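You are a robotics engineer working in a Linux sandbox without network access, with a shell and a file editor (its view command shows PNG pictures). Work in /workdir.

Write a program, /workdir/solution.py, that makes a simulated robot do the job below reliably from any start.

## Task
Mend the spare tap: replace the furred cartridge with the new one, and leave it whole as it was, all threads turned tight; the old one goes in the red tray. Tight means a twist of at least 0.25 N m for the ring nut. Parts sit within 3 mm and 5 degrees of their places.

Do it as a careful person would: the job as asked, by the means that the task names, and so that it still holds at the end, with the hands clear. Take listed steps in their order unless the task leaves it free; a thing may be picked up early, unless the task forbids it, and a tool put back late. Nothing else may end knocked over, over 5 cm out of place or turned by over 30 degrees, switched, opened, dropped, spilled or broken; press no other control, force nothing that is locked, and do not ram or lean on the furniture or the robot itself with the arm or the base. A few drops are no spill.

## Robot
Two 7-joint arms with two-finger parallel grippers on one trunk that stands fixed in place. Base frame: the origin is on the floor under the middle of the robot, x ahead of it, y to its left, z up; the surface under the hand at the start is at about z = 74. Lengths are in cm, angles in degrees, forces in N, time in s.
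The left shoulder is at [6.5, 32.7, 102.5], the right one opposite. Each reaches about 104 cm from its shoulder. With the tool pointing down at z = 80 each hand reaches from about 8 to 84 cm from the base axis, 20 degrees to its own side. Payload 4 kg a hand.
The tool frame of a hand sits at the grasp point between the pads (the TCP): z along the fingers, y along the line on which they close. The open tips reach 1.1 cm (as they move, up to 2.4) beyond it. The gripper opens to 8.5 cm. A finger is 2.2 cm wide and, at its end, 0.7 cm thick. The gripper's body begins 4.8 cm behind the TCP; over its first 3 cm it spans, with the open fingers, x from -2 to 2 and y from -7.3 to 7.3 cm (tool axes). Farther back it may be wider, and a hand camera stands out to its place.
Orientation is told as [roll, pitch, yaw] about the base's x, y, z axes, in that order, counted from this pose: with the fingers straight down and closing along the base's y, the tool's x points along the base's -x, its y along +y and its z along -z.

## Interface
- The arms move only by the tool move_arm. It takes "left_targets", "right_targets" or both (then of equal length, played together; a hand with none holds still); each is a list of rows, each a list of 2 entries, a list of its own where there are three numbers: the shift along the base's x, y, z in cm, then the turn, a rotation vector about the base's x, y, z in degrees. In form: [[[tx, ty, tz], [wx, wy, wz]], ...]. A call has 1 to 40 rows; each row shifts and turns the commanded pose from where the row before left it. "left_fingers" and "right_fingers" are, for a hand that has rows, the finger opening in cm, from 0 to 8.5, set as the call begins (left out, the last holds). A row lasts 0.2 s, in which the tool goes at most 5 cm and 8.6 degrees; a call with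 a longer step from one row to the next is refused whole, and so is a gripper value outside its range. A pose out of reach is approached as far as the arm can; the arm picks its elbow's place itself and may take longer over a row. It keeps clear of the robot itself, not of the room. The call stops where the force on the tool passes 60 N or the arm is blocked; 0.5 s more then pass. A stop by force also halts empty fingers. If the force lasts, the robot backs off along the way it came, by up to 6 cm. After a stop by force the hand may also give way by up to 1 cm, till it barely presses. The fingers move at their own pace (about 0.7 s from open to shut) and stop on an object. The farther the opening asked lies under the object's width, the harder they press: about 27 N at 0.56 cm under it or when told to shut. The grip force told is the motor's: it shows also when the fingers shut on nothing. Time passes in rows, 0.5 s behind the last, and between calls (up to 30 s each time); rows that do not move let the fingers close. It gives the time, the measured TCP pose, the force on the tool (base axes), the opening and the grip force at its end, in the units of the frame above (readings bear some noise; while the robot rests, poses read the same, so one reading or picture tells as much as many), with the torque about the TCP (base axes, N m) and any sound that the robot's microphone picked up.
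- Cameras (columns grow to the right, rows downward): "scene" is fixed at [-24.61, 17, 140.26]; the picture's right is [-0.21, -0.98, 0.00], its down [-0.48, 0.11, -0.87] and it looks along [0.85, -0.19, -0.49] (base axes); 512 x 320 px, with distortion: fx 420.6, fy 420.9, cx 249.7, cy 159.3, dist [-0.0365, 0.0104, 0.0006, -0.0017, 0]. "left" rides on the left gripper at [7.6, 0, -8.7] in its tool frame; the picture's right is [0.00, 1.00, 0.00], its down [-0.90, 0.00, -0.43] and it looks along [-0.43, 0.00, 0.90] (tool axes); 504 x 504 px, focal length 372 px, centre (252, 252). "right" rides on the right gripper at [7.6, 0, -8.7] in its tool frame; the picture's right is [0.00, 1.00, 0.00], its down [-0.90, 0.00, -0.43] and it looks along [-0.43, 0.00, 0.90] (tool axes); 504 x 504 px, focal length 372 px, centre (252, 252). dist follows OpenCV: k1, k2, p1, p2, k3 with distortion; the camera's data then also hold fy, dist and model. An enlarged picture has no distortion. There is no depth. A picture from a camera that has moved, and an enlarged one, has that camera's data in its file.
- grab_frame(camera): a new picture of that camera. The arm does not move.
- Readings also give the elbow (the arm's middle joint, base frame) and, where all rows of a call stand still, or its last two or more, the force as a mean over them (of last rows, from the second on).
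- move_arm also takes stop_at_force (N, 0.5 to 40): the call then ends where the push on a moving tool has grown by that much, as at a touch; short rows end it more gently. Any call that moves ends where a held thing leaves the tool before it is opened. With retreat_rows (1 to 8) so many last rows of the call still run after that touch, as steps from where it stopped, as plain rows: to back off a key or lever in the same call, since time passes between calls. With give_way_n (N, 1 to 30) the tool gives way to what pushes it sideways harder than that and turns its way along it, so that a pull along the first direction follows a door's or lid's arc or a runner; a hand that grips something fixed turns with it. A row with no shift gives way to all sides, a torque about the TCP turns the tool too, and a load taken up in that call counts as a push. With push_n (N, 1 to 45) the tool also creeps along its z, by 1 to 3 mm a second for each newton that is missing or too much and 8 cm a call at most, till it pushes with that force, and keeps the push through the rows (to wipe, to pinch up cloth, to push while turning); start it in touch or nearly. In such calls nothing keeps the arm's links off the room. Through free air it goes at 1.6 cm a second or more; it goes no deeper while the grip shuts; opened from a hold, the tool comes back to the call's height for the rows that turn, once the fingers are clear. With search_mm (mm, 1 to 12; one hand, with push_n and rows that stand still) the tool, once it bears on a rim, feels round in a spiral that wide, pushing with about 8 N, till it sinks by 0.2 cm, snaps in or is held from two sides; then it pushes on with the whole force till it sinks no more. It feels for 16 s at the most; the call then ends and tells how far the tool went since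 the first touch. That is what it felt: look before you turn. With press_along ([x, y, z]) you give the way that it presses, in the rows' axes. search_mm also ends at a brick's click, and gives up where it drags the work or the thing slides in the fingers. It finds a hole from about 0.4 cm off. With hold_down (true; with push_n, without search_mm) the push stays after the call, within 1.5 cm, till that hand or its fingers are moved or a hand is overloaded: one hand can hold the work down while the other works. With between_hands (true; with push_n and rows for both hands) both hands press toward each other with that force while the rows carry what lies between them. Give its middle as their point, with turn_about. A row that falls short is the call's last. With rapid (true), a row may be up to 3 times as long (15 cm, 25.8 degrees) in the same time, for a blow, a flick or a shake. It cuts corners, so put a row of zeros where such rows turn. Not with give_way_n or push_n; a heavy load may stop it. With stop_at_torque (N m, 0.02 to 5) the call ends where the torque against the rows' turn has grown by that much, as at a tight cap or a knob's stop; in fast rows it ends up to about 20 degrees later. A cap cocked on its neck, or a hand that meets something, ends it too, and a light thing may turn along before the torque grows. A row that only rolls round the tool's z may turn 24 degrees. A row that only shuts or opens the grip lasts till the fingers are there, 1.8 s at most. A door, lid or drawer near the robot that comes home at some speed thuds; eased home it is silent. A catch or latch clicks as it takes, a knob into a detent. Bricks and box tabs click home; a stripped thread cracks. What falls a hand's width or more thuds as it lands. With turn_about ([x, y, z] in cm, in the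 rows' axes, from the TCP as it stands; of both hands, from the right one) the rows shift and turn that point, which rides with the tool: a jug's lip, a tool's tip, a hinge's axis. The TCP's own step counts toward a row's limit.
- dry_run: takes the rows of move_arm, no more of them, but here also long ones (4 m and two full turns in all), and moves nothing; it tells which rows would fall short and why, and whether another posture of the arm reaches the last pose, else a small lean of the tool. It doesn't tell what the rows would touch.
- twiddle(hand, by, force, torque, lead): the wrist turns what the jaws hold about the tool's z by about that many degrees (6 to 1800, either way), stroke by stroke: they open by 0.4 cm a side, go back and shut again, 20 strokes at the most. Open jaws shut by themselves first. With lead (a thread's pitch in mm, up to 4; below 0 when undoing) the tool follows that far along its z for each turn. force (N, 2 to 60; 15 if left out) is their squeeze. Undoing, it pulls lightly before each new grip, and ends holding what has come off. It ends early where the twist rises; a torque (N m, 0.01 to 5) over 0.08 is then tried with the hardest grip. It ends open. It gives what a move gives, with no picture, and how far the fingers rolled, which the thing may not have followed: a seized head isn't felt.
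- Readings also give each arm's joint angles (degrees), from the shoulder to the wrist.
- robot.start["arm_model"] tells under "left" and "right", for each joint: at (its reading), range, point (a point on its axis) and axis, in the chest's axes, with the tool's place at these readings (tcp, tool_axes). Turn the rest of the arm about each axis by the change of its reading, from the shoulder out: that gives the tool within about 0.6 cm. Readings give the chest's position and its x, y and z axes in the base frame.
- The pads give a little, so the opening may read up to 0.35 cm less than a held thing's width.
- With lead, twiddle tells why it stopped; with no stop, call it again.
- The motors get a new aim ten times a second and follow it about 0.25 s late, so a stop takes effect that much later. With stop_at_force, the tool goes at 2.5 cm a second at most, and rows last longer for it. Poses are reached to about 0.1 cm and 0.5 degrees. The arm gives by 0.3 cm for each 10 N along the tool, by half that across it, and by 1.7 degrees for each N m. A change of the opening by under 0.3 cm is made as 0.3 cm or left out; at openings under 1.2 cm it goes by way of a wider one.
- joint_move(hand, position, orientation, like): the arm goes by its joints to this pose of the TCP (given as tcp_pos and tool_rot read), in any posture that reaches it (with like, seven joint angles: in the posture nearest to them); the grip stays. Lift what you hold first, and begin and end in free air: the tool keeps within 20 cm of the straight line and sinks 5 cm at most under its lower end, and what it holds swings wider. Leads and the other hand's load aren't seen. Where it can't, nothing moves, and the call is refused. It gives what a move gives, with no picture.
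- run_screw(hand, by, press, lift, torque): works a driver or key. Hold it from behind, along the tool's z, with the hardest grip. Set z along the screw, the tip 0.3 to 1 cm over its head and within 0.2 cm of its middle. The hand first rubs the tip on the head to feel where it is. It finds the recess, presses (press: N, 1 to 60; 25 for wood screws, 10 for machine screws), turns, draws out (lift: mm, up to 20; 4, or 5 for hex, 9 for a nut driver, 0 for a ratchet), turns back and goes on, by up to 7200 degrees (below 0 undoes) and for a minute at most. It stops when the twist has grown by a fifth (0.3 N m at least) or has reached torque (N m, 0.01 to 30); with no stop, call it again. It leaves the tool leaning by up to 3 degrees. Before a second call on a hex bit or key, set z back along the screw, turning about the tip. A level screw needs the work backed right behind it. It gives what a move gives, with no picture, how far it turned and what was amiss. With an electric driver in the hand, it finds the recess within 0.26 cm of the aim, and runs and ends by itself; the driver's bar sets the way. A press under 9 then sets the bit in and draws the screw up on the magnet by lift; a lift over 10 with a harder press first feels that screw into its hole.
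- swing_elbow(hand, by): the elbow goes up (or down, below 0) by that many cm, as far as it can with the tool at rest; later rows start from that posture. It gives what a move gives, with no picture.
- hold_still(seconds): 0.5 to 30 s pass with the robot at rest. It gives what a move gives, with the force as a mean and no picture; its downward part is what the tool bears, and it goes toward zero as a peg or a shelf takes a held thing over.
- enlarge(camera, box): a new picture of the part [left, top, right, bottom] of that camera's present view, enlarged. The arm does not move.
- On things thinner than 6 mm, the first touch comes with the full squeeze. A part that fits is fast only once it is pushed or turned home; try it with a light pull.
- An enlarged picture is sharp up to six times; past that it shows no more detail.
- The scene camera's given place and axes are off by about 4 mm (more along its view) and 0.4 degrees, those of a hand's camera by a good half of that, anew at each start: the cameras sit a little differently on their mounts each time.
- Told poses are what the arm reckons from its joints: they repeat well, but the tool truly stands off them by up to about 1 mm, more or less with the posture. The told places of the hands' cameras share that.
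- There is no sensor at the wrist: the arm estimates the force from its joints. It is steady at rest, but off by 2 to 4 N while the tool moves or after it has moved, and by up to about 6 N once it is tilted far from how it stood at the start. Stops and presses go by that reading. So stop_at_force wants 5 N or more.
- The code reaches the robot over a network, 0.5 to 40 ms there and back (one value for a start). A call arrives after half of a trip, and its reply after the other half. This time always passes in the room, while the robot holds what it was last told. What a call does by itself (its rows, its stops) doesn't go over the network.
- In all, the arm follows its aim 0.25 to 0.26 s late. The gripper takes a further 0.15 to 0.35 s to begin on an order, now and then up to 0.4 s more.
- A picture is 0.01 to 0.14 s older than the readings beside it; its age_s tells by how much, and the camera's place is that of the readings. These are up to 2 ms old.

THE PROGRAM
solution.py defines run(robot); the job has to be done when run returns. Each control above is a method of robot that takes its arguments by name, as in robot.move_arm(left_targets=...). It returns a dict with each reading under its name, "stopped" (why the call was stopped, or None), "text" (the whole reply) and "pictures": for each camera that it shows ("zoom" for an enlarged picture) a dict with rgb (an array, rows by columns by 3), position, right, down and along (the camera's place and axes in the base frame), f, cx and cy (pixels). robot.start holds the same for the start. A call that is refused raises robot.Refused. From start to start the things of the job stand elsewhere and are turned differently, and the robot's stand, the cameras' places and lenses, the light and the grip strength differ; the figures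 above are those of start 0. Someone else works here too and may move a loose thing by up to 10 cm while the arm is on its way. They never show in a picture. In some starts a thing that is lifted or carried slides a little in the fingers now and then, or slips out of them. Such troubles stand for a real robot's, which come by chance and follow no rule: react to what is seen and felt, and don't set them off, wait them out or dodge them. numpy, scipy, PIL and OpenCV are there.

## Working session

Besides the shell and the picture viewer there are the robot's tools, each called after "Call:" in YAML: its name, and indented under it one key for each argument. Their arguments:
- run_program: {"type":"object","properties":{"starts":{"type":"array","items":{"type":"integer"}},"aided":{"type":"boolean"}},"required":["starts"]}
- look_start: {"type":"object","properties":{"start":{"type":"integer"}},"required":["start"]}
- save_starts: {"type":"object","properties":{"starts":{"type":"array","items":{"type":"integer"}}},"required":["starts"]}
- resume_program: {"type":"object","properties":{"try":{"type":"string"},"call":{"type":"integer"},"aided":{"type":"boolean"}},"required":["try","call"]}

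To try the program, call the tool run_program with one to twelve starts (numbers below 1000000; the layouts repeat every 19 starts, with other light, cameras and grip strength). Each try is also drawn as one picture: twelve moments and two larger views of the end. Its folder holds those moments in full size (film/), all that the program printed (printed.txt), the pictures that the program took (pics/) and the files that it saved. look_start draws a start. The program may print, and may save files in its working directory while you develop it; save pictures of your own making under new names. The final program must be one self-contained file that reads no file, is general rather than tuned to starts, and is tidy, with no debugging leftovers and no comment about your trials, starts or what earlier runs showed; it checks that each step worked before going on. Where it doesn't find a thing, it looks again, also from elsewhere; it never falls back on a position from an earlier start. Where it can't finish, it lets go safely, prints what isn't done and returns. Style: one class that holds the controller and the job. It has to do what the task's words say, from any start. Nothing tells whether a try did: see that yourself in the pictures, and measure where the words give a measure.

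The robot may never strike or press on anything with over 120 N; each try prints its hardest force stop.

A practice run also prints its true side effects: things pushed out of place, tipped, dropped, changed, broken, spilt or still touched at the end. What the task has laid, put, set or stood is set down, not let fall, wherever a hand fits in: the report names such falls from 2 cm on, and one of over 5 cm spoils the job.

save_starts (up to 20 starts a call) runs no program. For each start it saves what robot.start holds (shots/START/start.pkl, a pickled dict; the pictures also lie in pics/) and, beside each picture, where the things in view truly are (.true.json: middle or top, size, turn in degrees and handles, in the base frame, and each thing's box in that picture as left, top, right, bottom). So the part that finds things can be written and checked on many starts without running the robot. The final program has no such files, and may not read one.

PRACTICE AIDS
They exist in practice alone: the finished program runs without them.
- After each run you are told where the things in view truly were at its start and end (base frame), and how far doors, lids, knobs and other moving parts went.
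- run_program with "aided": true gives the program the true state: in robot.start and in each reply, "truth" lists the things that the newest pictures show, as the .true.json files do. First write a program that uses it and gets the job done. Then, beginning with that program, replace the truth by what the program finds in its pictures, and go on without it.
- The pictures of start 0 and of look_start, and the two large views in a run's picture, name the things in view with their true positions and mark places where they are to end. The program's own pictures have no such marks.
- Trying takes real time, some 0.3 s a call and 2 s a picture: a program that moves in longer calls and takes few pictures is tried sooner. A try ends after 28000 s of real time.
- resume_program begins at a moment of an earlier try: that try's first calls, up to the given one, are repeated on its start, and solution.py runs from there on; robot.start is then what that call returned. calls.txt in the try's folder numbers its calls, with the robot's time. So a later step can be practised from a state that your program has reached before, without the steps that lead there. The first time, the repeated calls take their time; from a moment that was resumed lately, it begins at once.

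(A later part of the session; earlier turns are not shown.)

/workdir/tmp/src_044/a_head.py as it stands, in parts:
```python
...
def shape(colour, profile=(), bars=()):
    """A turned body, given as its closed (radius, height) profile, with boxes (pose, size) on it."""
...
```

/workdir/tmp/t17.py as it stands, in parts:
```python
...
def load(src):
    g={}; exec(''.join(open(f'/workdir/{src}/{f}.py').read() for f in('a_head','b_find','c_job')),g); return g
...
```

View /workdir/tmp/b.png

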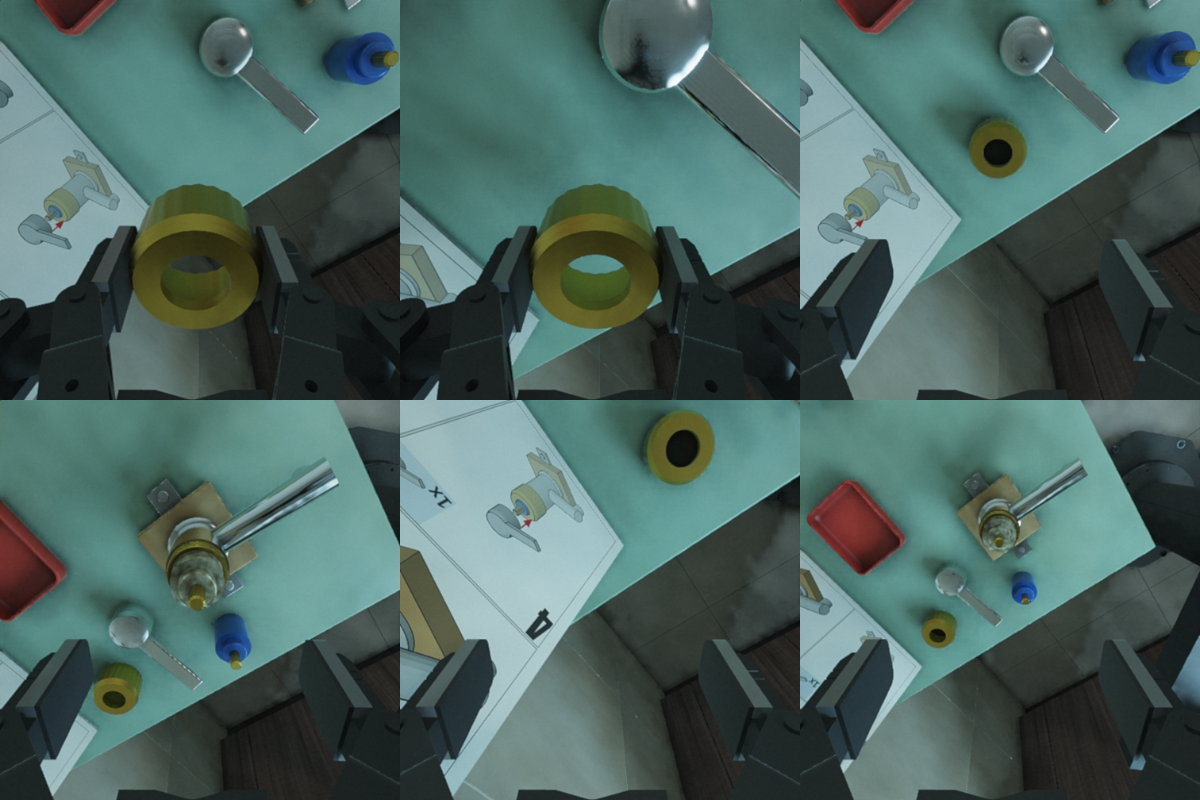

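Call:
run_program:
  starts: [124,125,126,127,128,129,130,131,132,133,134,135]

```text
start 124: the program ran to its end; ended at 541 s after 294 calls; force stops 0; side effects: none; picture: runs/046_start124/film.png
truly, at the start (base frame, cm): new cartridge middle [56.0, -12.9, 77.4], turned 113.0 degrees; ring nut middle [46.0, -3.9, 83.3], turned 0.0 degrees; tap lever middle [46.0, -7.4, 87.4], turned 0.0 degrees; red tray top [56.0, 12.1, 74.4], turned 0.0 degrees; mixer tap leaflet middle [53.5, 31.5, 87.3], turned 0.0 degrees; red tray middle [56.0, 12.1, 75.1], turned 0.0 degrees
truly, at the end (base frame, cm): new cartridge middle [46.0, -3.9, 83.8], turned 118.0 degrees; ring nut middle [46.0, -3.9, 83.3], turned 129.0 degrees; tap lever middle [46.0, -7.4, 87.4], turned 0.0 degrees; furred cartridge middle [56.2, 12.1, 77.8], turned -5.0 degrees; red tray top [56.0, 12.1, 74.4], turned 0.0 degrees; mixer tap leaflet middle [53.5, 31.5, 87.3], turned 0.0 degrees
truly, parts that move: brown carton left wall turns from 90 (shut) to 0 (open) degrees: 2 at the start, 2 to 2 on the way, 2 at the end; brown carton left bottom flap turns from 90 (shut) to 0 (open) degrees: 0 at the start, 0 to 0 on the way, 0 at the end; brown carton left top flap turns from 90 (shut) to 0 (open) degrees: 0 at the start, 0 to 0 on the way, 0 at the end; brown carton front bottom flap turns from 90 (shut) to 0 (open) degrees: 0 at the start, 0 to 0 on the way, 0 at the end; brown carton front top flap turns from 90 (shut) to 0 (open) degrees: 0 at the start, 0 to 0 on the way, 0 at the end; brown carton back wall turns from 90 (shut) to 0 (open) degrees: 178 at the start, 178 to 178 on the way, 178 at the end; brown carton back top flap turns from 90 (shut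) to 0 (open) degrees: 0 at the start, 0 to 0 on the way, 0 at the end
The tap is mended.

start 125: the program ran to its end; ended at 549 s after 303 calls; force stops 0; side effects: none; picture: runs/046_start125/film.png
truly, at the start (base frame, cm): new cartridge middle [41.6, -17.2, 77.4], turned -113.0 degrees; ring nut middle [43.9, -7.0, 83.3], turned -45.0 degrees; tap lever middle [41.4, -9.5, 87.4], turned -45.0 degrees; red tray top [55.7, -7.5, 74.4], turned 81.0 degrees; blue caramel jar middle [58.8, -26.8, 76.2], turned -45.0 degrees; red jam jar middle [65.8, -19.7, 76.2], turned -45.0 degrees; red tray middle [55.7, -7.5, 75.1], turned 81.0 degrees; mixer tap leaflet middle [74.2, 11.3, 87.3], turned -44.0 degrees; brown carton left bottom flap middle [66.3, -39.0, 74.8], turned to 0.0 degrees (shut 90.0, open 0.0); brown carton front bottom flap middle [68.2, -41.4, 74.2], turned to 0.0 degrees (shut 90.0, open 0.0); brown carton left wall middle [72.5, -32.8, 74.8], turned to 2.0 degrees (shut 90.0, open 0.0)
truly, at the end (base frame, cm): new cartridge middle [44.0, -7.0, 83.8], turned -110.0 degrees; ring nut middle [43.9, -7.0, 83.3], turned 80.0 degrees; tap lever middle [41.4, -9.5, 87.4], turned -45.0 degrees; furred cartridge middle [55.7, -7.5, 77.8], turned -25.0 degrees; red tray top [55.7, -7.5, 74.4], turned 81.0 degrees; striped tea towel middle [48.7, 57.1, 100.8], its own corners [[61.2, 45.9, 88.7], [38.8, 68.1, 87.4], [36.9, 68.0, 89.9], [58.5, 45.8, 88.7]], 6% lying open
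truly, parts that move: brown carton left bottom flap turns from 90 (shut) to 0 (open) degrees: 0 at the start, 0 to 0 on the way, 0 at the end; brown carton front bottom flap turns from 90 (shut) to 0 (open) degrees: 0 at the start, 0 to 0 on the way, 0 at the end; brown carton left wall turns from 90 (shut) to 0 (open) degrees: 2 at the start, 2 to 2 on the way, 2 at the end; brown carton left top flap turns from 90 (shut) to 0 (open) degrees: 0 at the start, 0 to 0 on the way, 0 at the end; brown carton front top flap turns from 90 (shut) to 0 (open) degrees: 0 at the start, 0 to 0 on the way, 0 at the end; brown carton back bottom flap turns from 90 (shut) to 0 (open) degrees: 0 at the start, 0 to 0 on the way, 0 at the end
The new cartridge: it is no longer where it was seen; trying again.
The tap is mended.

start 126: the program ran to its end; ended at 782 s after 422 calls; force stops 0; side effects: none; picture: runs/046_start126/film.png
truly, at the start (base frame, cm): new cartridge middle [62.0, 14.1, 77.4], turned 159.0 degrees; ring nut middle [47.4, 3.6, 83.3], turned -45.0 degrees; tap lever middle [45.0, 1.1, 87.4], turned -45.0 degrees; red tray top [60.0, 0.1, 74.4], turned -150.0 degrees
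truly, at the end (base frame, cm): ring nut middle [47.4, 3.6, 83.3], turned 80.0 degrees; tap lever middle [45.0, 1.1, 87.4], turned -45.0 degrees; furred cartridge middle [59.7, -0.1, 77.8], turned -48.0 degrees; red tray top [60.0, 0.1, 74.4], turned -150.0 degrees; striped tea towel middle [52.2, 67.7, 100.8], its own corners [[64.8, 56.5, 88.7], [42.3, 78.7, 87.4], [40.5, 78.6, 89.9], [62.0, 56.4, 88.7]], 6% lying open
truly, parts that move: brown carton left wall turns from 90 (shut) to 0 (open) degrees: 2 at the start, 2 to 2 on the way, 2 at the end; brown carton left bottom flap turns from 90 (shut) to 0 (open) degrees: 0 at the start, 0 to 0 on the way, 0 at the end; brown carton left top flap turns from 90 (shut) to 0 (open) degrees: 0 at the start, 0 to 0 on the way, 0 at the end; brown carton front bottom flap turns from 90 (shut) to 0 (open) degrees: 0 at the start, 0 to 0 on the way, 0 at the end; brown carton front top flap turns from 90 (shut) to 0 (open) degrees: 0 at the start, 0 to 0 on the way, 0 at the end; brown carton back bottom flap turns from 90 (shut) to 0 (open) degrees: 0 at the start, 0 to 0 on the way, 0 at the end; brown carton back wall turns from 90 (shut) to 0 (open) degrees: 178 at the start, 178 to 178 on the way, 178 at the end
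The lever: it slipped out of the fingers; trying again.
The tap is mended.

start 127: the program ran to its end; ended at 585 s after 317 calls; force stops 0; side effects: none; picture: runs/046_start127/film.png
truly, at the start (base frame, cm): new cartridge middle [33.8, -6.6, 77.4], turned -63.0 degrees; ring nut middle [43.9, -7.0, 83.3], turned -45.0 degrees; tap lever middle [41.4, -9.5, 87.4], turned -45.0 degrees; red tray top [56.4, -8.9, 74.4], turned -4.0 degrees; mixer tap leaflet middle [75.4, 12.4, 87.3], turned -40.0 degrees; blue caramel jar middle [58.8, -26.8, 76.2], turned -45.0 degrees; red tray middle [56.4, -8.9, 75.1], turned -4.0 degrees; brown carton left bottom flap middle [66.3, -39.0, 74.8], turned to 0.0 degrees (shut 90.0, open 0.0); red jam jar middle [65.8, -19.7, 76.2], turned -45.0 degrees; brown carton front bottom flap middle [68.2, -41.4, 74.2], turned to 0.0 degrees (shut 90.0, open 0.0); brown carton left wall middle [72.5, -32.8, 74.8], turned to 2.0 degrees (shut 90.0, open 0.0)
truly, at the end (base frame, cm): ring nut middle [43.9, -7.0, 83.3], turned 88.0 degrees; tap lever middle [41.4, -9.5, 87.4], turned -45.0 degrees; furred cartridge middle [56.6, -9.2, 77.8], turned -49.0 degrees; red tray top [56.4, -8.9, 74.4], turned -4.0 degrees
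truly, parts that move: brown carton left bottom flap turns from 90 (shut) to 0 (open) degrees: 0 at the start, 0 to 0 on the way, 0 at the end; brown carton front bottom flap turns from 90 (shut) to 0 (open) degrees: 0 at the start, 0 to 0 on the way, 0 at the end; brown carton left wall turns from 90 (shut) to 0 (open) degrees: 2 at the start, 2 to 2 on the way, 2 at the end; brown carton left top flap turns from 90 (shut) to 0 (open) degrees: 0 at the start, 0 to 0 on the way, 0 at the end; brown carton front top flap turns from 90 (shut) to 0 (open) degrees: 0 at the start, 0 to 0 on the way, 0 at the end; brown carton back bottom flap turns from 90 (shut) to 0 (open) degrees: 0 at the start, 0 to 0 on the way, 0 at the end; brown carton back wall turns from 90 (shut) to 0 (open) degrees: 178 at the start, 178 to 178 on the way, 178 at the end
The new cartridge: it is no longer where it was seen; trying again.
The tap is mended.

start 128: the program ran to its end; ended at 552 s after 308 calls; force stops 0; side effects: none; picture: runs/046_start128/film.png
truly, at the start (base frame, cm): new cartridge middle [60.4, 8.5, 77.4], turned -79.0 degrees; ring nut middle [46.0, -3.9, 83.3], turned 0.0 degrees; tap lever middle [46.0, -7.4, 87.4], turned 0.0 degrees; red tray top [46.7, 5.9, 74.4], turned -15.0 degrees; mixer tap leaflet middle [53.3, 24.6, 87.3], turned 2.0 degrees; red tray middle [46.7, 5.9, 75.1], turned -15.0 degrees
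truly, at the end (base frame, cm): ring nut middle [46.0, -3.9, 83.3], turned 124.0 degrees; tap lever middle [46.1, -7.4, 87.4], turned 1.0 degrees; furred cartridge middle [46.6, 5.9, 77.8], turned 0.0 degrees; red tray top [46.7, 5.9, 74.4], turned -15.0 degrees; striped tea towel middle [4.0, 44.8, 100.8], its own corners [[20.8, 45.8, 88.7], [-10.7, 45.5, 87.4], [-12.0, 44.2, 89.9], [18.9, 43.7, 88.7]], 6% lying open; mixer tap leaflet middle [53.3, 24.6, 87.3], turned 2.0 degrees
truly, parts that move: brown carton left wall turns from 90 (shut) to 0 (open) degrees: 2 at the start, 2 to 2 on the way, 2 at the end; brown carton left bottom flap turns from 90 (shut) to 0 (open) degrees: 0 at the start, 0 to 0 on the way, 0 at the end; brown carton left top flap turns from 90 (shut) to 0 (open) degrees: 0 at the start, 0 to 0 on the way, 0 at the end; brown carton front bottom flap turns from 90 (shut) to 0 (open) degrees: 0 at the start, 0 to 0 on the way, 0 at the end; brown carton front top flap turns from 90 (shut) to 0 (open) degrees: 0 at the start, 0 to 0 on the way, 0 at the end; brown carton back wall turns from 90 (shut) to 0 (open) degrees: 178 at the start, 178 to 178 on the way, 178 at the end; brown carton back top flap turns from 90 (shut) to 0 (open) degrees: 0 at the start, 0 to 0 on the way, 0 at the end
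The new cartridge: it slipped out of the fingers; trying again.
The tap is mended.

start 129: the program ran to its end; ended at 643 s after 342 calls; force stops 0; side effects: none; picture: runs/046_start129/film.png
truly, at the start (base frame, cm): new cartridge middle [51.0, -19.8, 77.4], turned 3.0 degrees; ring nut middle [43.9, -7.0, 83.3], turned -45.0 degrees; tap lever middle [41.4, -9.5, 87.4], turned -45.0 degrees; red tray top [62.3, -2.8, 74.4], turned -45.0 degrees
truly, at the end (base frame, cm): new cartridge middle [43.9, -7.0, 83.8], turned 2.0 degrees; ring nut middle [43.9, -7.0, 83.3], turned 63.0 degrees; tap lever middle [41.4, -9.5, 87.4], turned -45.0 degrees; furred cartridge middle [62.4, -2.7, 77.8], turned -45.0 degrees; red tray top [62.3, -2.8, 74.4], turned -45.0 degrees; striped tea towel middle [48.7, 57.1, 100.8], its own corners [[61.2, 45.9, 88.7], [38.8, 68.1, 87.4], [36.9, 68.0, 89.9], [58.5, 45.8, 88.7]], 6% lying open
truly, parts that move: brown carton left wall turns from 90 (shut) to 0 (open) degrees: 2 at the start, 2 to 2 on the way, 2 at the end; brown carton left bottom flap turns from 90 (shut) to 0 (open) degrees: 0 at the start, 0 to 0 on the way, 0 at the end; brown carton left top flap turns from 90 (shut) to 0 (open) degrees: 0 at the start, 0 to 0 on the way, 0 at the end; brown carton front bottom flap turns from 90 (shut) to 0 (open) degrees: 0 at the start, 0 to 0 on the way, 0 at the end; brown carton front top flap turns from 90 (shut) to 0 (open) degrees: 0 at the start, 0 to 0 on the way, 0 at the end; brown carton back wall turns from 90 (shut) to 0 (open) degrees: 178 at the start, 178 to 178 on the way, 178 at the end
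The lever: it is no longer where it was seen; trying again.
The tap is mended.

start 130: the program ran to its end; ended at 560 s after 314 calls; force stops 0; side effects: none; picture: runs/046_start130/film.png
truly, at the start (base frame, cm): new cartridge middle [53.3, -14.3, 77.4], turned -101.0 degrees; ring nut middle [43.9, 0.1, 83.3], turned -45.0 degrees; tap lever middle [41.4, -2.4, 87.4], turned -45.0 degrees; red tray top [54.9, 0.2, 74.4], turned -96.0 degrees; blue caramel jar middle [58.8, -19.7, 76.2], turned -45.0 degrees; red jam jar middle [65.8, -12.7, 76.2], turned -45.0 degrees; red tray middle [54.9, 0.2, 75.1], turned -96.0 degrees; mixer tap leaflet middle [76.0, 20.8, 87.3], turned -45.0 degrees; brown carton left bottom flap middle [66.4, -31.9, 74.8], turned to 0.0 degrees (shut 90.0, open 0.0)
truly, at the end (base frame, cm): new cartridge middle [43.9, 0.1, 83.8], turned -106.0 degrees; ring nut middle [43.9, 0.1, 83.3], turned -31.0 degrees; tap lever middle [41.5, -2.4, 87.4], turned -45.0 degrees; furred cartridge middle [54.8, 0.2, 77.8], turned -45.0 degrees; red tray top [54.9, 0.2, 74.4], turned -96.0 degrees; striped tea towel middle [48.7, 64.2, 100.8], its own corners [[61.2, 53.0, 88.7], [38.8, 75.1, 87.4], [36.9, 75.1, 89.9], [58.5, 52.8, 88.7]], 6% lying open
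truly, parts that move: brown carton left bottom flap turns from 90 (shut) to 0 (open) degrees: 0 at the start, 0 to 0 on the way, 0 at the end; brown carton left wall turns from 90 (shut) to 0 (open) degrees: 2 at the start, 2 to 2 on the way, 2 at the end; brown carton left top flap turns from 90 (shut) to 0 (open) degrees: 0 at the start, 0 to 0 on the way, 0 at the end; brown carton front top flap turns from 90 (shut) to 0 (open) degrees: 0 at the start, 0 to 0 on the way, 0 at the end; brown carton front bottom flap turns from 90 (shut) to 0 (open) degrees: 0 at the start, 0 to 0 on the way, 0 at the end
The tap is mended.

start 131: the program ran to its end; ended at 522 s after 289 calls; force stops 0; side effects: none; picture: runs/046_start131/film.png
truly, at the start (base frame, cm): new cartridge middle [37.6, 0.3, 77.4], turned -169.0 degrees; ring nut middle [51.0, 0.1, 83.3], turned -45.0 degrees; tap lever middle [48.5, -2.4, 87.4], turned -45.0 degrees; red tray top [63.8, -6.0, 74.4], turned 128.0 degrees; mixer tap leaflet middle [74.0, 12.0, 87.3], turned -46.0 degrees; red tray middle [63.8, -6.0, 75.1], turned 128.0 degrees
truly, at the end (base frame, cm): new cartridge middle [51.0, 0.1, 83.8], turned -174.0 degrees; ring nut middle [51.0, 0.1, 83.3], turned 90.0 degrees; tap lever middle [48.5, -2.4, 87.4], turned -45.0 degrees; furred cartridge middle [64.0, -6.0, 77.8], turned -78.0 degrees; red tray top [63.8, -6.0, 74.4], turned 128.0 degrees
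truly, parts that move: brown carton left wall turns from 90 (shut) to 0 (open) degrees: 2 at the start, 2 to 2 on the way, 2 at the end; brown carton left bottom flap turns from 90 (shut) to 0 (open) degrees: 0 at the start, 0 to 0 on the way, 0 at the end; brown carton left top flap turns from 90 (shut) to 0 (open) degrees: 0 at the start, 0 to 0 on the way, 0 at the end; brown carton front bottom flap turns from 90 (shut) to 0 (open) degrees: 0 at the start, 0 to 0 on the way, 0 at the end; brown carton back bottom flap turns from 90 (shut) to 0 (open) degrees: 0 at the start, 0 to 0 on the way, 0 at the end; brown carton back wall turns from 90 (shut) to 0 (open) degrees: 178 at the start, 178 to 178 on the way, 178 at the end; brown carton front top flap turns from 90 (shut) to 0 (open) degrees: 0 at the start, 0 to 0 on the way, 0 at the end; brown carton back top flap turns from 90 (shut) to 0 (open) degrees: 0 at the start, 0 to 0 on the way, 0 at the end
The tap is mended.

start 132: the program ran to its end; ended at 537 s after 299 calls; force stops 0; side effects: none; picture: runs/046_start132/film.png
truly, at the start (base frame, cm): new cartridge middle [44.4, -10.0, 77.4], turned -149.0 degrees; ring nut middle [43.9, 0.1, 83.3], turned -45.0 degrees; tap lever middle [41.4, -2.4, 87.4], turned -45.0 degrees; red tray top [54.8, -3.3, 74.4], turned -127.0 degrees; blue caramel jar middle [58.8, -19.7, 76.2], turned -45.0 degrees
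truly, at the end (base frame, cm): new cartridge middle [43.9, 0.1, 83.8], turned -155.0 degrees; ring nut middle [43.9, 0.1, 83.3], turned 89.0 degrees; tap lever middle [41.5, -2.5, 87.4], turned -43.0 degrees; furred cartridge middle [54.9, -3.3, 77.8], turned -38.0 degrees; red tray top [54.8, -3.3, 74.4], turned -127.0 degrees; striped tea towel middle [48.7, 64.2, 100.8], its own corners [[61.2, 53.0, 88.7], [38.8, 75.1, 87.4], [36.9, 75.1, 89.9], [58.5, 52.8, 88.7]], 6% lying open
truly, parts that move: brown carton left wall turns from 90 (shut) to 0 (open) degrees: 2 at the start, 2 to 2 on the way, 2 at the end; brown carton left bottom flap turns from 90 (shut) to 0 (open) degrees: 0 at the start, 0 to 0 on the way, 0 at the end; brown carton left top flap turns from 90 (shut) to 0 (open) degrees: 0 at the start, 0 to 0 on the way, 0 at the end; brown carton front bottom flap turns from 90 (shut) to 0 (open) degrees: 0 at the start, 0 to 0 on the way, 0 at the end; brown carton front top flap turns from 90 (shut) to 0 (open) degrees: 0 at the start, 0 to 0 on the way, 0 at the end; brown carton back bottom flap turns from 90 (shut) to 0 (open) degrees: 0 at the start, 0 to 0 on the way, 0 at the end; brown carton back wall turns from 90 (shut) to 0 (open) degrees: 178 at the start, 178 to 178 on the way, 178 at the end
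The new cartridge: it is no longer where it was seen; trying again.
The tap is mended.

start 133: the program ran to its end; ended at 534 s after 297 calls; force stops 0; side effects: none; picture: runs/046_start133/film.png
truly, at the start (base frame, cm): new cartridge middle [57.6, 15.6, 77.4], turned -46.0 degrees; ring nut middle [47.4, 3.6, 83.3], turned -45.0 degrees; tap lever middle [45.0, 1.1, 87.4], turned -45.0 degrees; red tray top [65.8, 7.8, 74.4], turned -45.0 degrees
truly, at the end (base frame, cm): ring nut middle [47.4, 3.6, 83.3], turned 84.0 degrees; tap lever middle [45.0, 1.2, 87.4], turned -46.0 degrees; furred cartridge middle [65.8, 7.9, 77.8], turned -94.0 degrees; red tray top [65.8, 7.8, 74.4], turned -45.0 degrees; striped tea towel middle [52.2, 67.8, 100.8], its own corners [[64.8, 56.5, 88.7], [42.3, 78.7, 87.4], [40.5, 78.7, 89.9], [62.0, 56.4, 88.7]], 6% lying open
truly, parts that move: brown carton left wall turns from 90 (shut) to 0 (open) degrees: 2 at the start, 2 to 2 on the way, 2 at the end; brown carton left bottom flap turns from 90 (shut) to 0 (open) degrees: 0 at the start, 0 to 0 on the way, 0 at the end; brown carton left top flap turns from 90 (shut) to 0 (open) degrees: 0 at the start, 0 to 0 on the way, 0 at the end; brown carton front bottom flap turns from 90 (shut) to 0 (open) degrees: 0 at the start, 0 to 0 on the way, 0 at the end; brown carton front top flap turns from 90 (shut) to 0 (open) degrees: 0 at the start, 0 to 0 on the way, 0 at the end; brown carton back wall turns from 90 (shut) to 0 (open) degrees: 178 at the start, 178 to 178 on the way, 178 at the end; brown carton back bottom flap turns from 90 (shut) to 0 (open) degrees: 0 at the start, 0 to 0 on the way, 0 at the end
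The tap is mended.

start 134: the program ran to its end; ended at 898 s after 386 calls; force stops 0; side effects: mt lever on the floor; picture: runs/046_start134/film.png
truly, at the start (base frame, cm): new cartridge middle [63.8, -9.2, 77.4], turned -176.0 degrees; ring nut middle [58.1, 0.1, 83.3], turned -45.0 degrees; tap lever middle [55.6, -2.4, 87.4], turned -45.0 degrees; red tray top [76.4, 4.3, 74.4], turned -45.0 degrees
truly, at the end (base frame, cm): new cartridge middle [58.0, 0.1, 83.8], turned 46.0 degrees; ring nut middle [58.1, 0.1, 83.3], turned 59.0 degrees; furred cartridge middle [76.5, 4.2, 77.8], turned -58.0 degrees; red tray top [76.4, 4.3, 74.4], turned -45.0 degrees
truly, parts that move: brown carton left wall turns from 90 (shut) to 0 (open) degrees: 2 at the start, 2 to 2 on the way, 2 at the end; brown carton left bottom flap turns from 90 (shut) to 0 (open) degrees: 0 at the start, 0 to 0 on the way, 0 at the end; brown carton left top flap turns from 90 (shut) to 0 (open) degrees: 0 at the start, 0 to 0 on the way, 0 at the end; brown carton front bottom flap turns from 90 (shut) to 0 (open) degrees: 0 at the start, 0 to 0 on the way, 0 at the end; brown carton front top flap turns from 90 (shut) to 0 (open) degrees: 0 at the start, 0 to 0 on the way, 0 at the end
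The new cartridge: it slipped out of the fingers; trying again.
The lever: it slipped out of the fingers; trying again.
Stopped: the lever was not found. Not done: push the lever on, see that the old cartridge is still in the tray.

start 135: the program ran to its end; ended at 540 s after 297 calls; force stops 0; side effects: none; picture: runs/046_start135/film.png
truly, at the start (base frame, cm): new cartridge middle [57.7, 5.3, 77.4], turned 125.0 degrees; ring nut middle [51.0, 0.1, 83.3], turned -45.0 degrees; tap lever middle [48.5, -2.4, 87.4], turned -45.0 degrees; red tray top [69.4, 4.3, 74.4], turned -45.0 degrees; blue caramel jar middle [65.8, -19.7, 76.2], turned -45.0 degrees
truly, at the end (base frame, cm): ring nut middle [51.0, 0.1, 83.3], turned 109.0 degrees; tap lever middle [48.5, -2.4, 87.4], turned -45.0 degrees; furred cartridge middle [69.3, 4.0, 77.8], turned -55.0 degrees; red tray top [69.4, 4.3, 74.4], turned -45.0 degrees; striped tea towel middle [55.7, 64.2, 100.8], its own corners [[68.3, 53.0, 88.7], [45.9, 75.1, 87.4], [44.0, 75.1, 89.9], [65.5, 52.8, 88.7]], 6% lying open
truly, parts that move: brown carton left wall turns from 90 (shut) to 0 (open) degrees: 2 at the start, 2 to 2 on the way, 2 at the end; brown carton left bottom flap turns from 90 (shut) to 0 (open) degrees: 0 at the start, 0 to 0 on the way, 0 at the end; brown carton left top flap turns from 90 (shut) to 0 (open) degrees: 0 at the start, 0 to 0 on the way, 0 at the end; brown carton front bottom flap turns from 90 (shut) to 0 (open) degrees: 0 at the start, 0 to 0 on the way, 0 at the end; brown carton front top flap turns from 90 (shut) to 0 (open) degrees: 0 at the start, 0 to 0 on the way, 0 at the end
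The tap is mended.
```

```bash
cd /workdir && ls runs/046_start134/pics/*.png | xargs -n1 basename | tr '\n' ' '; echo; sed -n '268,330p' runs/046_start134/calls.txt | tr '\n' ';'; ls runs/046_start134/film; cat tmp/slips2.py | head -40
```

```text
000_left.png 000_right.png 000_scene.png 008_left.png 011_left.png 013_left.png 016_left.png 027_left.png 031_left.png 043_left.png 045_left.png 131_left.png 135_left.png 146_left.png 148_left.png 160_left.png 163_left.png 174_left.png 175_left.png 177_left.png 181_left.png 183_left.png 190_left.png 192_left.png 205_left.png 208_left.png 222_left.png 225_left.png 241_left.png 245_left.png 247_left.png 254_left.png 264_left.png 266_left.png 270_left.png 272_left.png 279_left.png 385_left.png 387_left.png 391_left.png 393_left.png 401_left.png 403_left.png 406_left.png 408_left.png 412_left.png 414_left.png 417_left.png 419_left.png 421_left.png 424_left.png 427_left.png 429_left.png 432_left.png 434_left.png 
268 469.3 s move_arm;269 470.1 s move_arm;270 473.6 s move_arm;271 476.3 s swing_elbow;272 477.1 s move_arm;273 477.8 s move_arm;274 479.5 s move_arm;275 486.3 s move_arm;276 488.0 s move_arm;277 490.5 s move_arm;278 492.3 s move_arm;279 494.5 s move_arm;280 495.3 s move_arm;281 498.8 s move_arm;282 501.0 s swing_elbow;283 501.8 s move_arm;284 502.5 s move_arm;285 504.2 s move_arm;286 511.6 s move_arm;287 513.3 s move_arm;288 515.1 s move_arm;289 516.8 s move_arm;290 518.3 s move_arm;291 519.1 s move_arm;292 522.6 s move_arm;293 524.5 s swing_elbow;294 525.2 s move_arm;295 525.9 s move_arm;296 528.0 s move_arm;297 535.0 s move_arm;298 536.8 s move_arm;299 538.5 s move_arm;300 540.3 s move_arm;301 541.9 s move_arm;302 542.6 s move_arm;303 546.2 s move_arm;304 548.3 s swing_elbow;305 549.0 s move_arm;306 549.7 s move_arm;307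 551.3 s move_arm;308 553.8 s move_arm;309 555.6 s move_arm;310 557.3 s move_arm;311 559.1 s move_arm;312 560.6 s move_arm;313 561.3 s move_arm;314 562.8 s move_arm;315 564.8 s swing_elbow;316 565.5 s move_arm;317 566.3 s move_arm;318 567.8 s move_arm;319 569.6 s move_arm;320 571.3 s move_arm;321 573.0 s move_arm;322 574.6 s move_arm;323 575.3 s move_arm;324 576.2 s move_arm;325 578.0 s move_arm;326 578.9 s move_arm;327 580.6 s move_arm;328 582.3 s move_arm;329 584.1 s move_arm;330 585.6 s move_arm;00_0s.png
01_39s.png
02_67s.png
03_103s.png
04_138s.png
05_198s.png
06_250s.png
07_355s.png
08_438s.png
09_607s.png
10_758s.png
11_898s.png
exec(open('/workdir/dev/vt.py').read())
import re,os
for d in sorted(glob.glob('runs/*')):
    p=d+'/log.txt'
    if not os.path.exists(p): continue
    L=open(p).read().split('\n'); lastv=None
    for i,l in enumerate(L):
        m=re.match(r'\s+v(\d+) ',l)
        if m: lastv=int(m[1])
        if re.match(r'\s*\d+\s+([\d.]+) close_on',l): iclose=i; vclose=lastv
        if l.startswith('The lever: it slipped'):
            j=i-2
            while not re.match(r'\s*\d+\s+[\d.]+ ',L[j]): j-=1
            def pose(l):
                mm=re.match(r'\s*\d+\s+([\d.]+) (\S+)\s+\w \[([^\]]*)\] \[([^\]]*)\]',l); return toolof({'x_tcp_pos':eval(mm[3]),'x_tool_rot':eval(mm[4])},'x')
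            T=pose(L[j]); T0=pose(L[iclose]); real='left the tool' in L[j]
            try: P0=meta(f'{d}/v{vclose:02d}.pkl').places['lever']; t=meta(f'{d}/v{lastv+1:02d}.pkl').truth.get('tap lever')
            except Exception as e: continue
            P=T@inverse(T0)@P0
            rest=None
            for k in range(i,min(i+40,len(L))):
                if '# find lever' in L[k]:
                    a=re.search(r'None v\d+ \[([^\]]*)\]',L[k]); b=re.search(r' at \[([^\]]*)\] tilt (\d+)',L[k])
                    if b: rest=np.array([float(x) for x in b[1].split()]); break
                    if a: rest=np.array(eval(a[1]))
            if rest is None: continue
            e=rest-P[:3,3]; h=heading(bearing(P[:,0]))
            print(d[5:].ljust(12),'real' if real else '    ','h %.1f tilt %3.0f'%(P[2,3]-74,tilt(P)),'along handle %6.1f across %6.1f'%(e@h,e@np.cross(Z,h)),'z %.0f'%(rest[2]-74),'handle.toolx %.0f'%(P[:3,0]@T[:3,0]),'tapdist %.0f'%apart(P[:3,3],meta(f'{d}/v{vclose:02d}.pkl').tap[:3,3]), re.search(r'g ([\d.]+)',L[j])[1])
```

View /workdir/runs/046_start134/film.png

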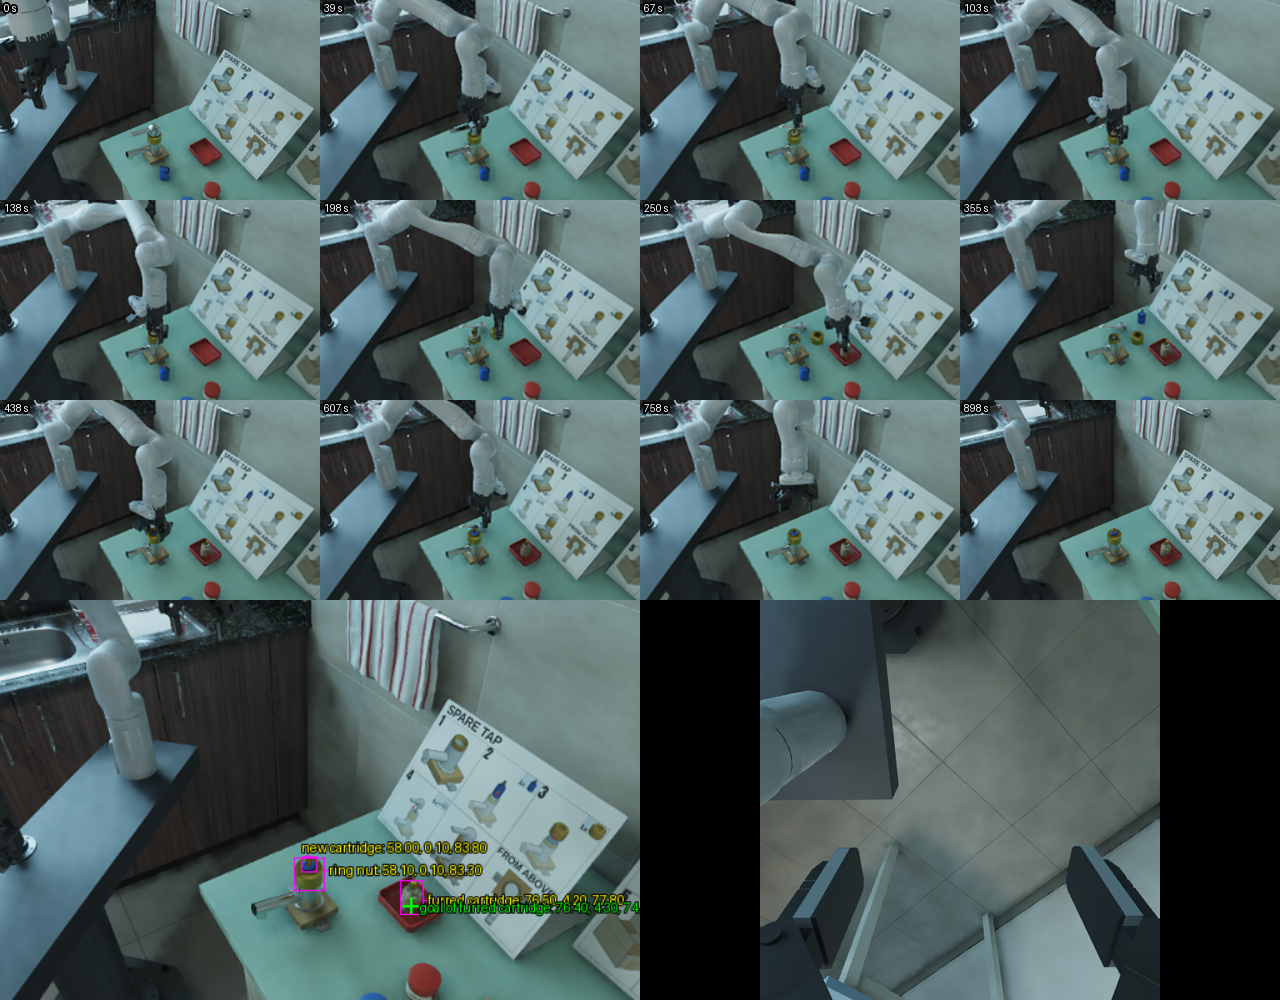

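```bash
cd /workdir && sed -n '330,360p' runs/046_start134/calls.txt | tr '\n' ';'; python3 - <<'E'
import cv2,glob,numpy as np,json
d='/workdir/runs/046_start134'
ns=('387','391','393','401','403')
ims=[cv2.resize(cv2.imread(f'{d}/pics/{n}_left.png'),(450,450)) for n in ns]
f=cv2.imread(d+'/film/09_607s.png'); print(f.shape)
h,w=f.shape[:2]
ims.append(cv2.resize(f[int(.35*h):, int(.27*w):int(.27*w)+h-int(.35*h)],(450,450)))
cv2.imwrite('/workdir/tmp/b.png',np.vstack([np.hstack(ims[:3]),np.hstack(ims[3:])]))
for n in ns:
    j=json.load(open(f'{d}/pics/{n}_left.json')); print(n,{k:j[k] for k in j if k in('position','along','t')})
E
python3 tmp/slips2.py
```

```text
330 585.6 s move_arm;331 586.3 s move_arm;332 587.3 s move_arm;333 588.8 s move_arm;334 590.6 s move_arm;335 592.3 s move_arm;336 594.0 s move_arm;337 595.6 s move_arm;338 596.7 s move_arm;339 597.9 s move_arm;340 597.9 s grab_frame;341 599.6 s move_arm;342 599.6 s grab_frame;343 601.2 s move_arm;344 606.9 s move_arm;345 607.0 s grab_frame;346 609.5 s move_arm;347 609.5 s grab_frame;348 610.6 s move_arm;349 612.4 s move_arm;350 613.9 s move_arm;351 615.3 s move_arm;352 617.2 s move_arm;353 618.1 s move_arm;354 619.4 s move_arm;355 619.4 s grab_frame;356 632.6 s move_arm;357 632.6 s grab_frame;358 654.2 s move_arm;359 654.2 s grab_frame;360 682.0 s move_arm;(400, 640, 3)
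387 {'position': [63.19, 18.8, 101.83], 'along': [-0.2816, -0.3248, -0.9028]}
391 {'position': [64.95, 16.62, 89.05], 'along': [-0.3791, -0.2012, -0.9033]}
393 {'position': [64.95, 16.69, 85.33], 'along': [-0.3788, -0.2013, -0.9033]}
401 {'position': [64.79, 16.77, 101.79], 'along': [-0.3739, -0.2028, -0.9051]}
403 {'position': [64.76, 16.8, 114.75], 'along': [-0.3729, -0.2032, -0.9053]}
025_start2        h 13.9 tilt  11 along handle   -4.0 across  -58.8 z -72 handle.toolx -1 tapdist 14 8.47
025_start4        h 16.9 tilt  32 along handle   -1.6 across   36.8 z 2 handle.toolx 1 tapdist 8 8.53
025_start5        h 16.9 tilt  23 along handle   -0.2 across    0.9 z 0 handle.toolx -1 tapdist 4 8.51
026_start2        h 4.7 tilt  34 along handle    1.3 across    6.8 z 3 handle.toolx -1 tapdist 14 8.47
026_start4        h 3.9 tilt  43 along handle    0.6 across   -0.3 z 0 handle.toolx 1 tapdist 11 8.53
027_start4        h 4.3 tilt  63 along handle    0.1 across    0.7 z 0 handle.toolx 1 tapdist 15 8.48
027_start4        h 5.6 tilt  42 along handle    1.2 across   -2.4 z 2 handle.toolx -1 tapdist 14 8.53
027_start6        h 4.0 tilt  45 along handle   -0.2 across   -0.2 z 0 handle.toolx -1 tapdist 15 8.51
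027_start6        h 15.4 tilt   7 along handle   -8.1 across    2.7 z 0 handle.toolx -1 tapdist 8 8.51
027_start9        h 4.8 tilt  48 along handle    1.9 across   -1.5 z 0 handle.toolx -1 tapdist 12 8.51
027_start9        h 4.0 tilt  48 along handle    8.1 across   -6.4 z 3 handle.toolx -1 tapdist 17 8.51
030_start51  real h 16.5 tilt   0 along handle  -10.2 across    2.5 z 0 handle.toolx -1 tapdist 14 2.89
030_start51  real h 9.7 tilt   0 along handle    0.1 across    7.0 z 3 handle.toolx -1 tapdist 14 3.08
030_start51  real h 17.9 tilt 160 along handle    0.3 across   -6.4 z 0 handle.toolx -0 tapdist 16 3.08
032_start49  real h 16.4 tilt   0 along handle   11.9 across   11.8 z 3 handle.toolx -1 tapdist 0 2.8
035_start51  real h 16.4 tilt   0 along handle   -4.9 across   -3.5 z 3 handle.toolx -1 tapdist 8 1.82
035_start51  real h 16.6 tilt  90 along handle    2.1 across    3.9 z 3 handle.toolx 0 tapdist 15 1.25
035_start55  real h 12.2 tilt   0 along handle    3.1 across    7.9 z 3 handle.toolx -1 tapdist 15 2.37
035_start55  real h 18.3 tilt  90 along handle   12.3 across    2.7 z 3 handle.toolx 0 tapdist 11 3.04
035_start55  real h 13.4 tilt  90 along handle    1.6 across    0.0 z 2 handle.toolx 0 tapdist 13 3.07
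035_start58  real h 16.6 tilt   0 along handle  -14.6 across    1.4 z 2 handle.toolx -1 tapdist 12 3.15
035_start62  real h 16.6 tilt   0 along handle    2.1 across    8.0 z 3 handle.toolx -1 tapdist 0 1.04
037_start45  real h 17.7 tilt 124 along handle    4.3 across    3.2 z 3 handle.toolx 0 tapdist 11 0.83
038_start45  real h 11.6 tilt  33 along handle   -7.0 across   -6.9 z 2 handle.toolx -0 tapdist 17 3.07
039_start47  real h 18.0 tilt 173 along handle    7.4 across   -2.1 z 0 handle.toolx 0 tapdist 15 3.08
040_start64  real h 2.9 tilt   0 along handle    1.8 across   -0.2 z 0 handle.toolx -1 tapdist 15 3.11
040_start74  real h 16.3 tilt   0 along handle  -84.4 across   25.8 z -72 handle.toolx -1 tapdist 9 2.72
043_start101 real h 12.0 tilt   0 along handle    0.9 across    1.0 z 0 handle.toolx 1 tapdist 11 0.0
044_start94  real h 16.4 tilt   0 along handle   12.8 across   22.2 z 0 handle.toolx -1 tapdist 0 2.81
```

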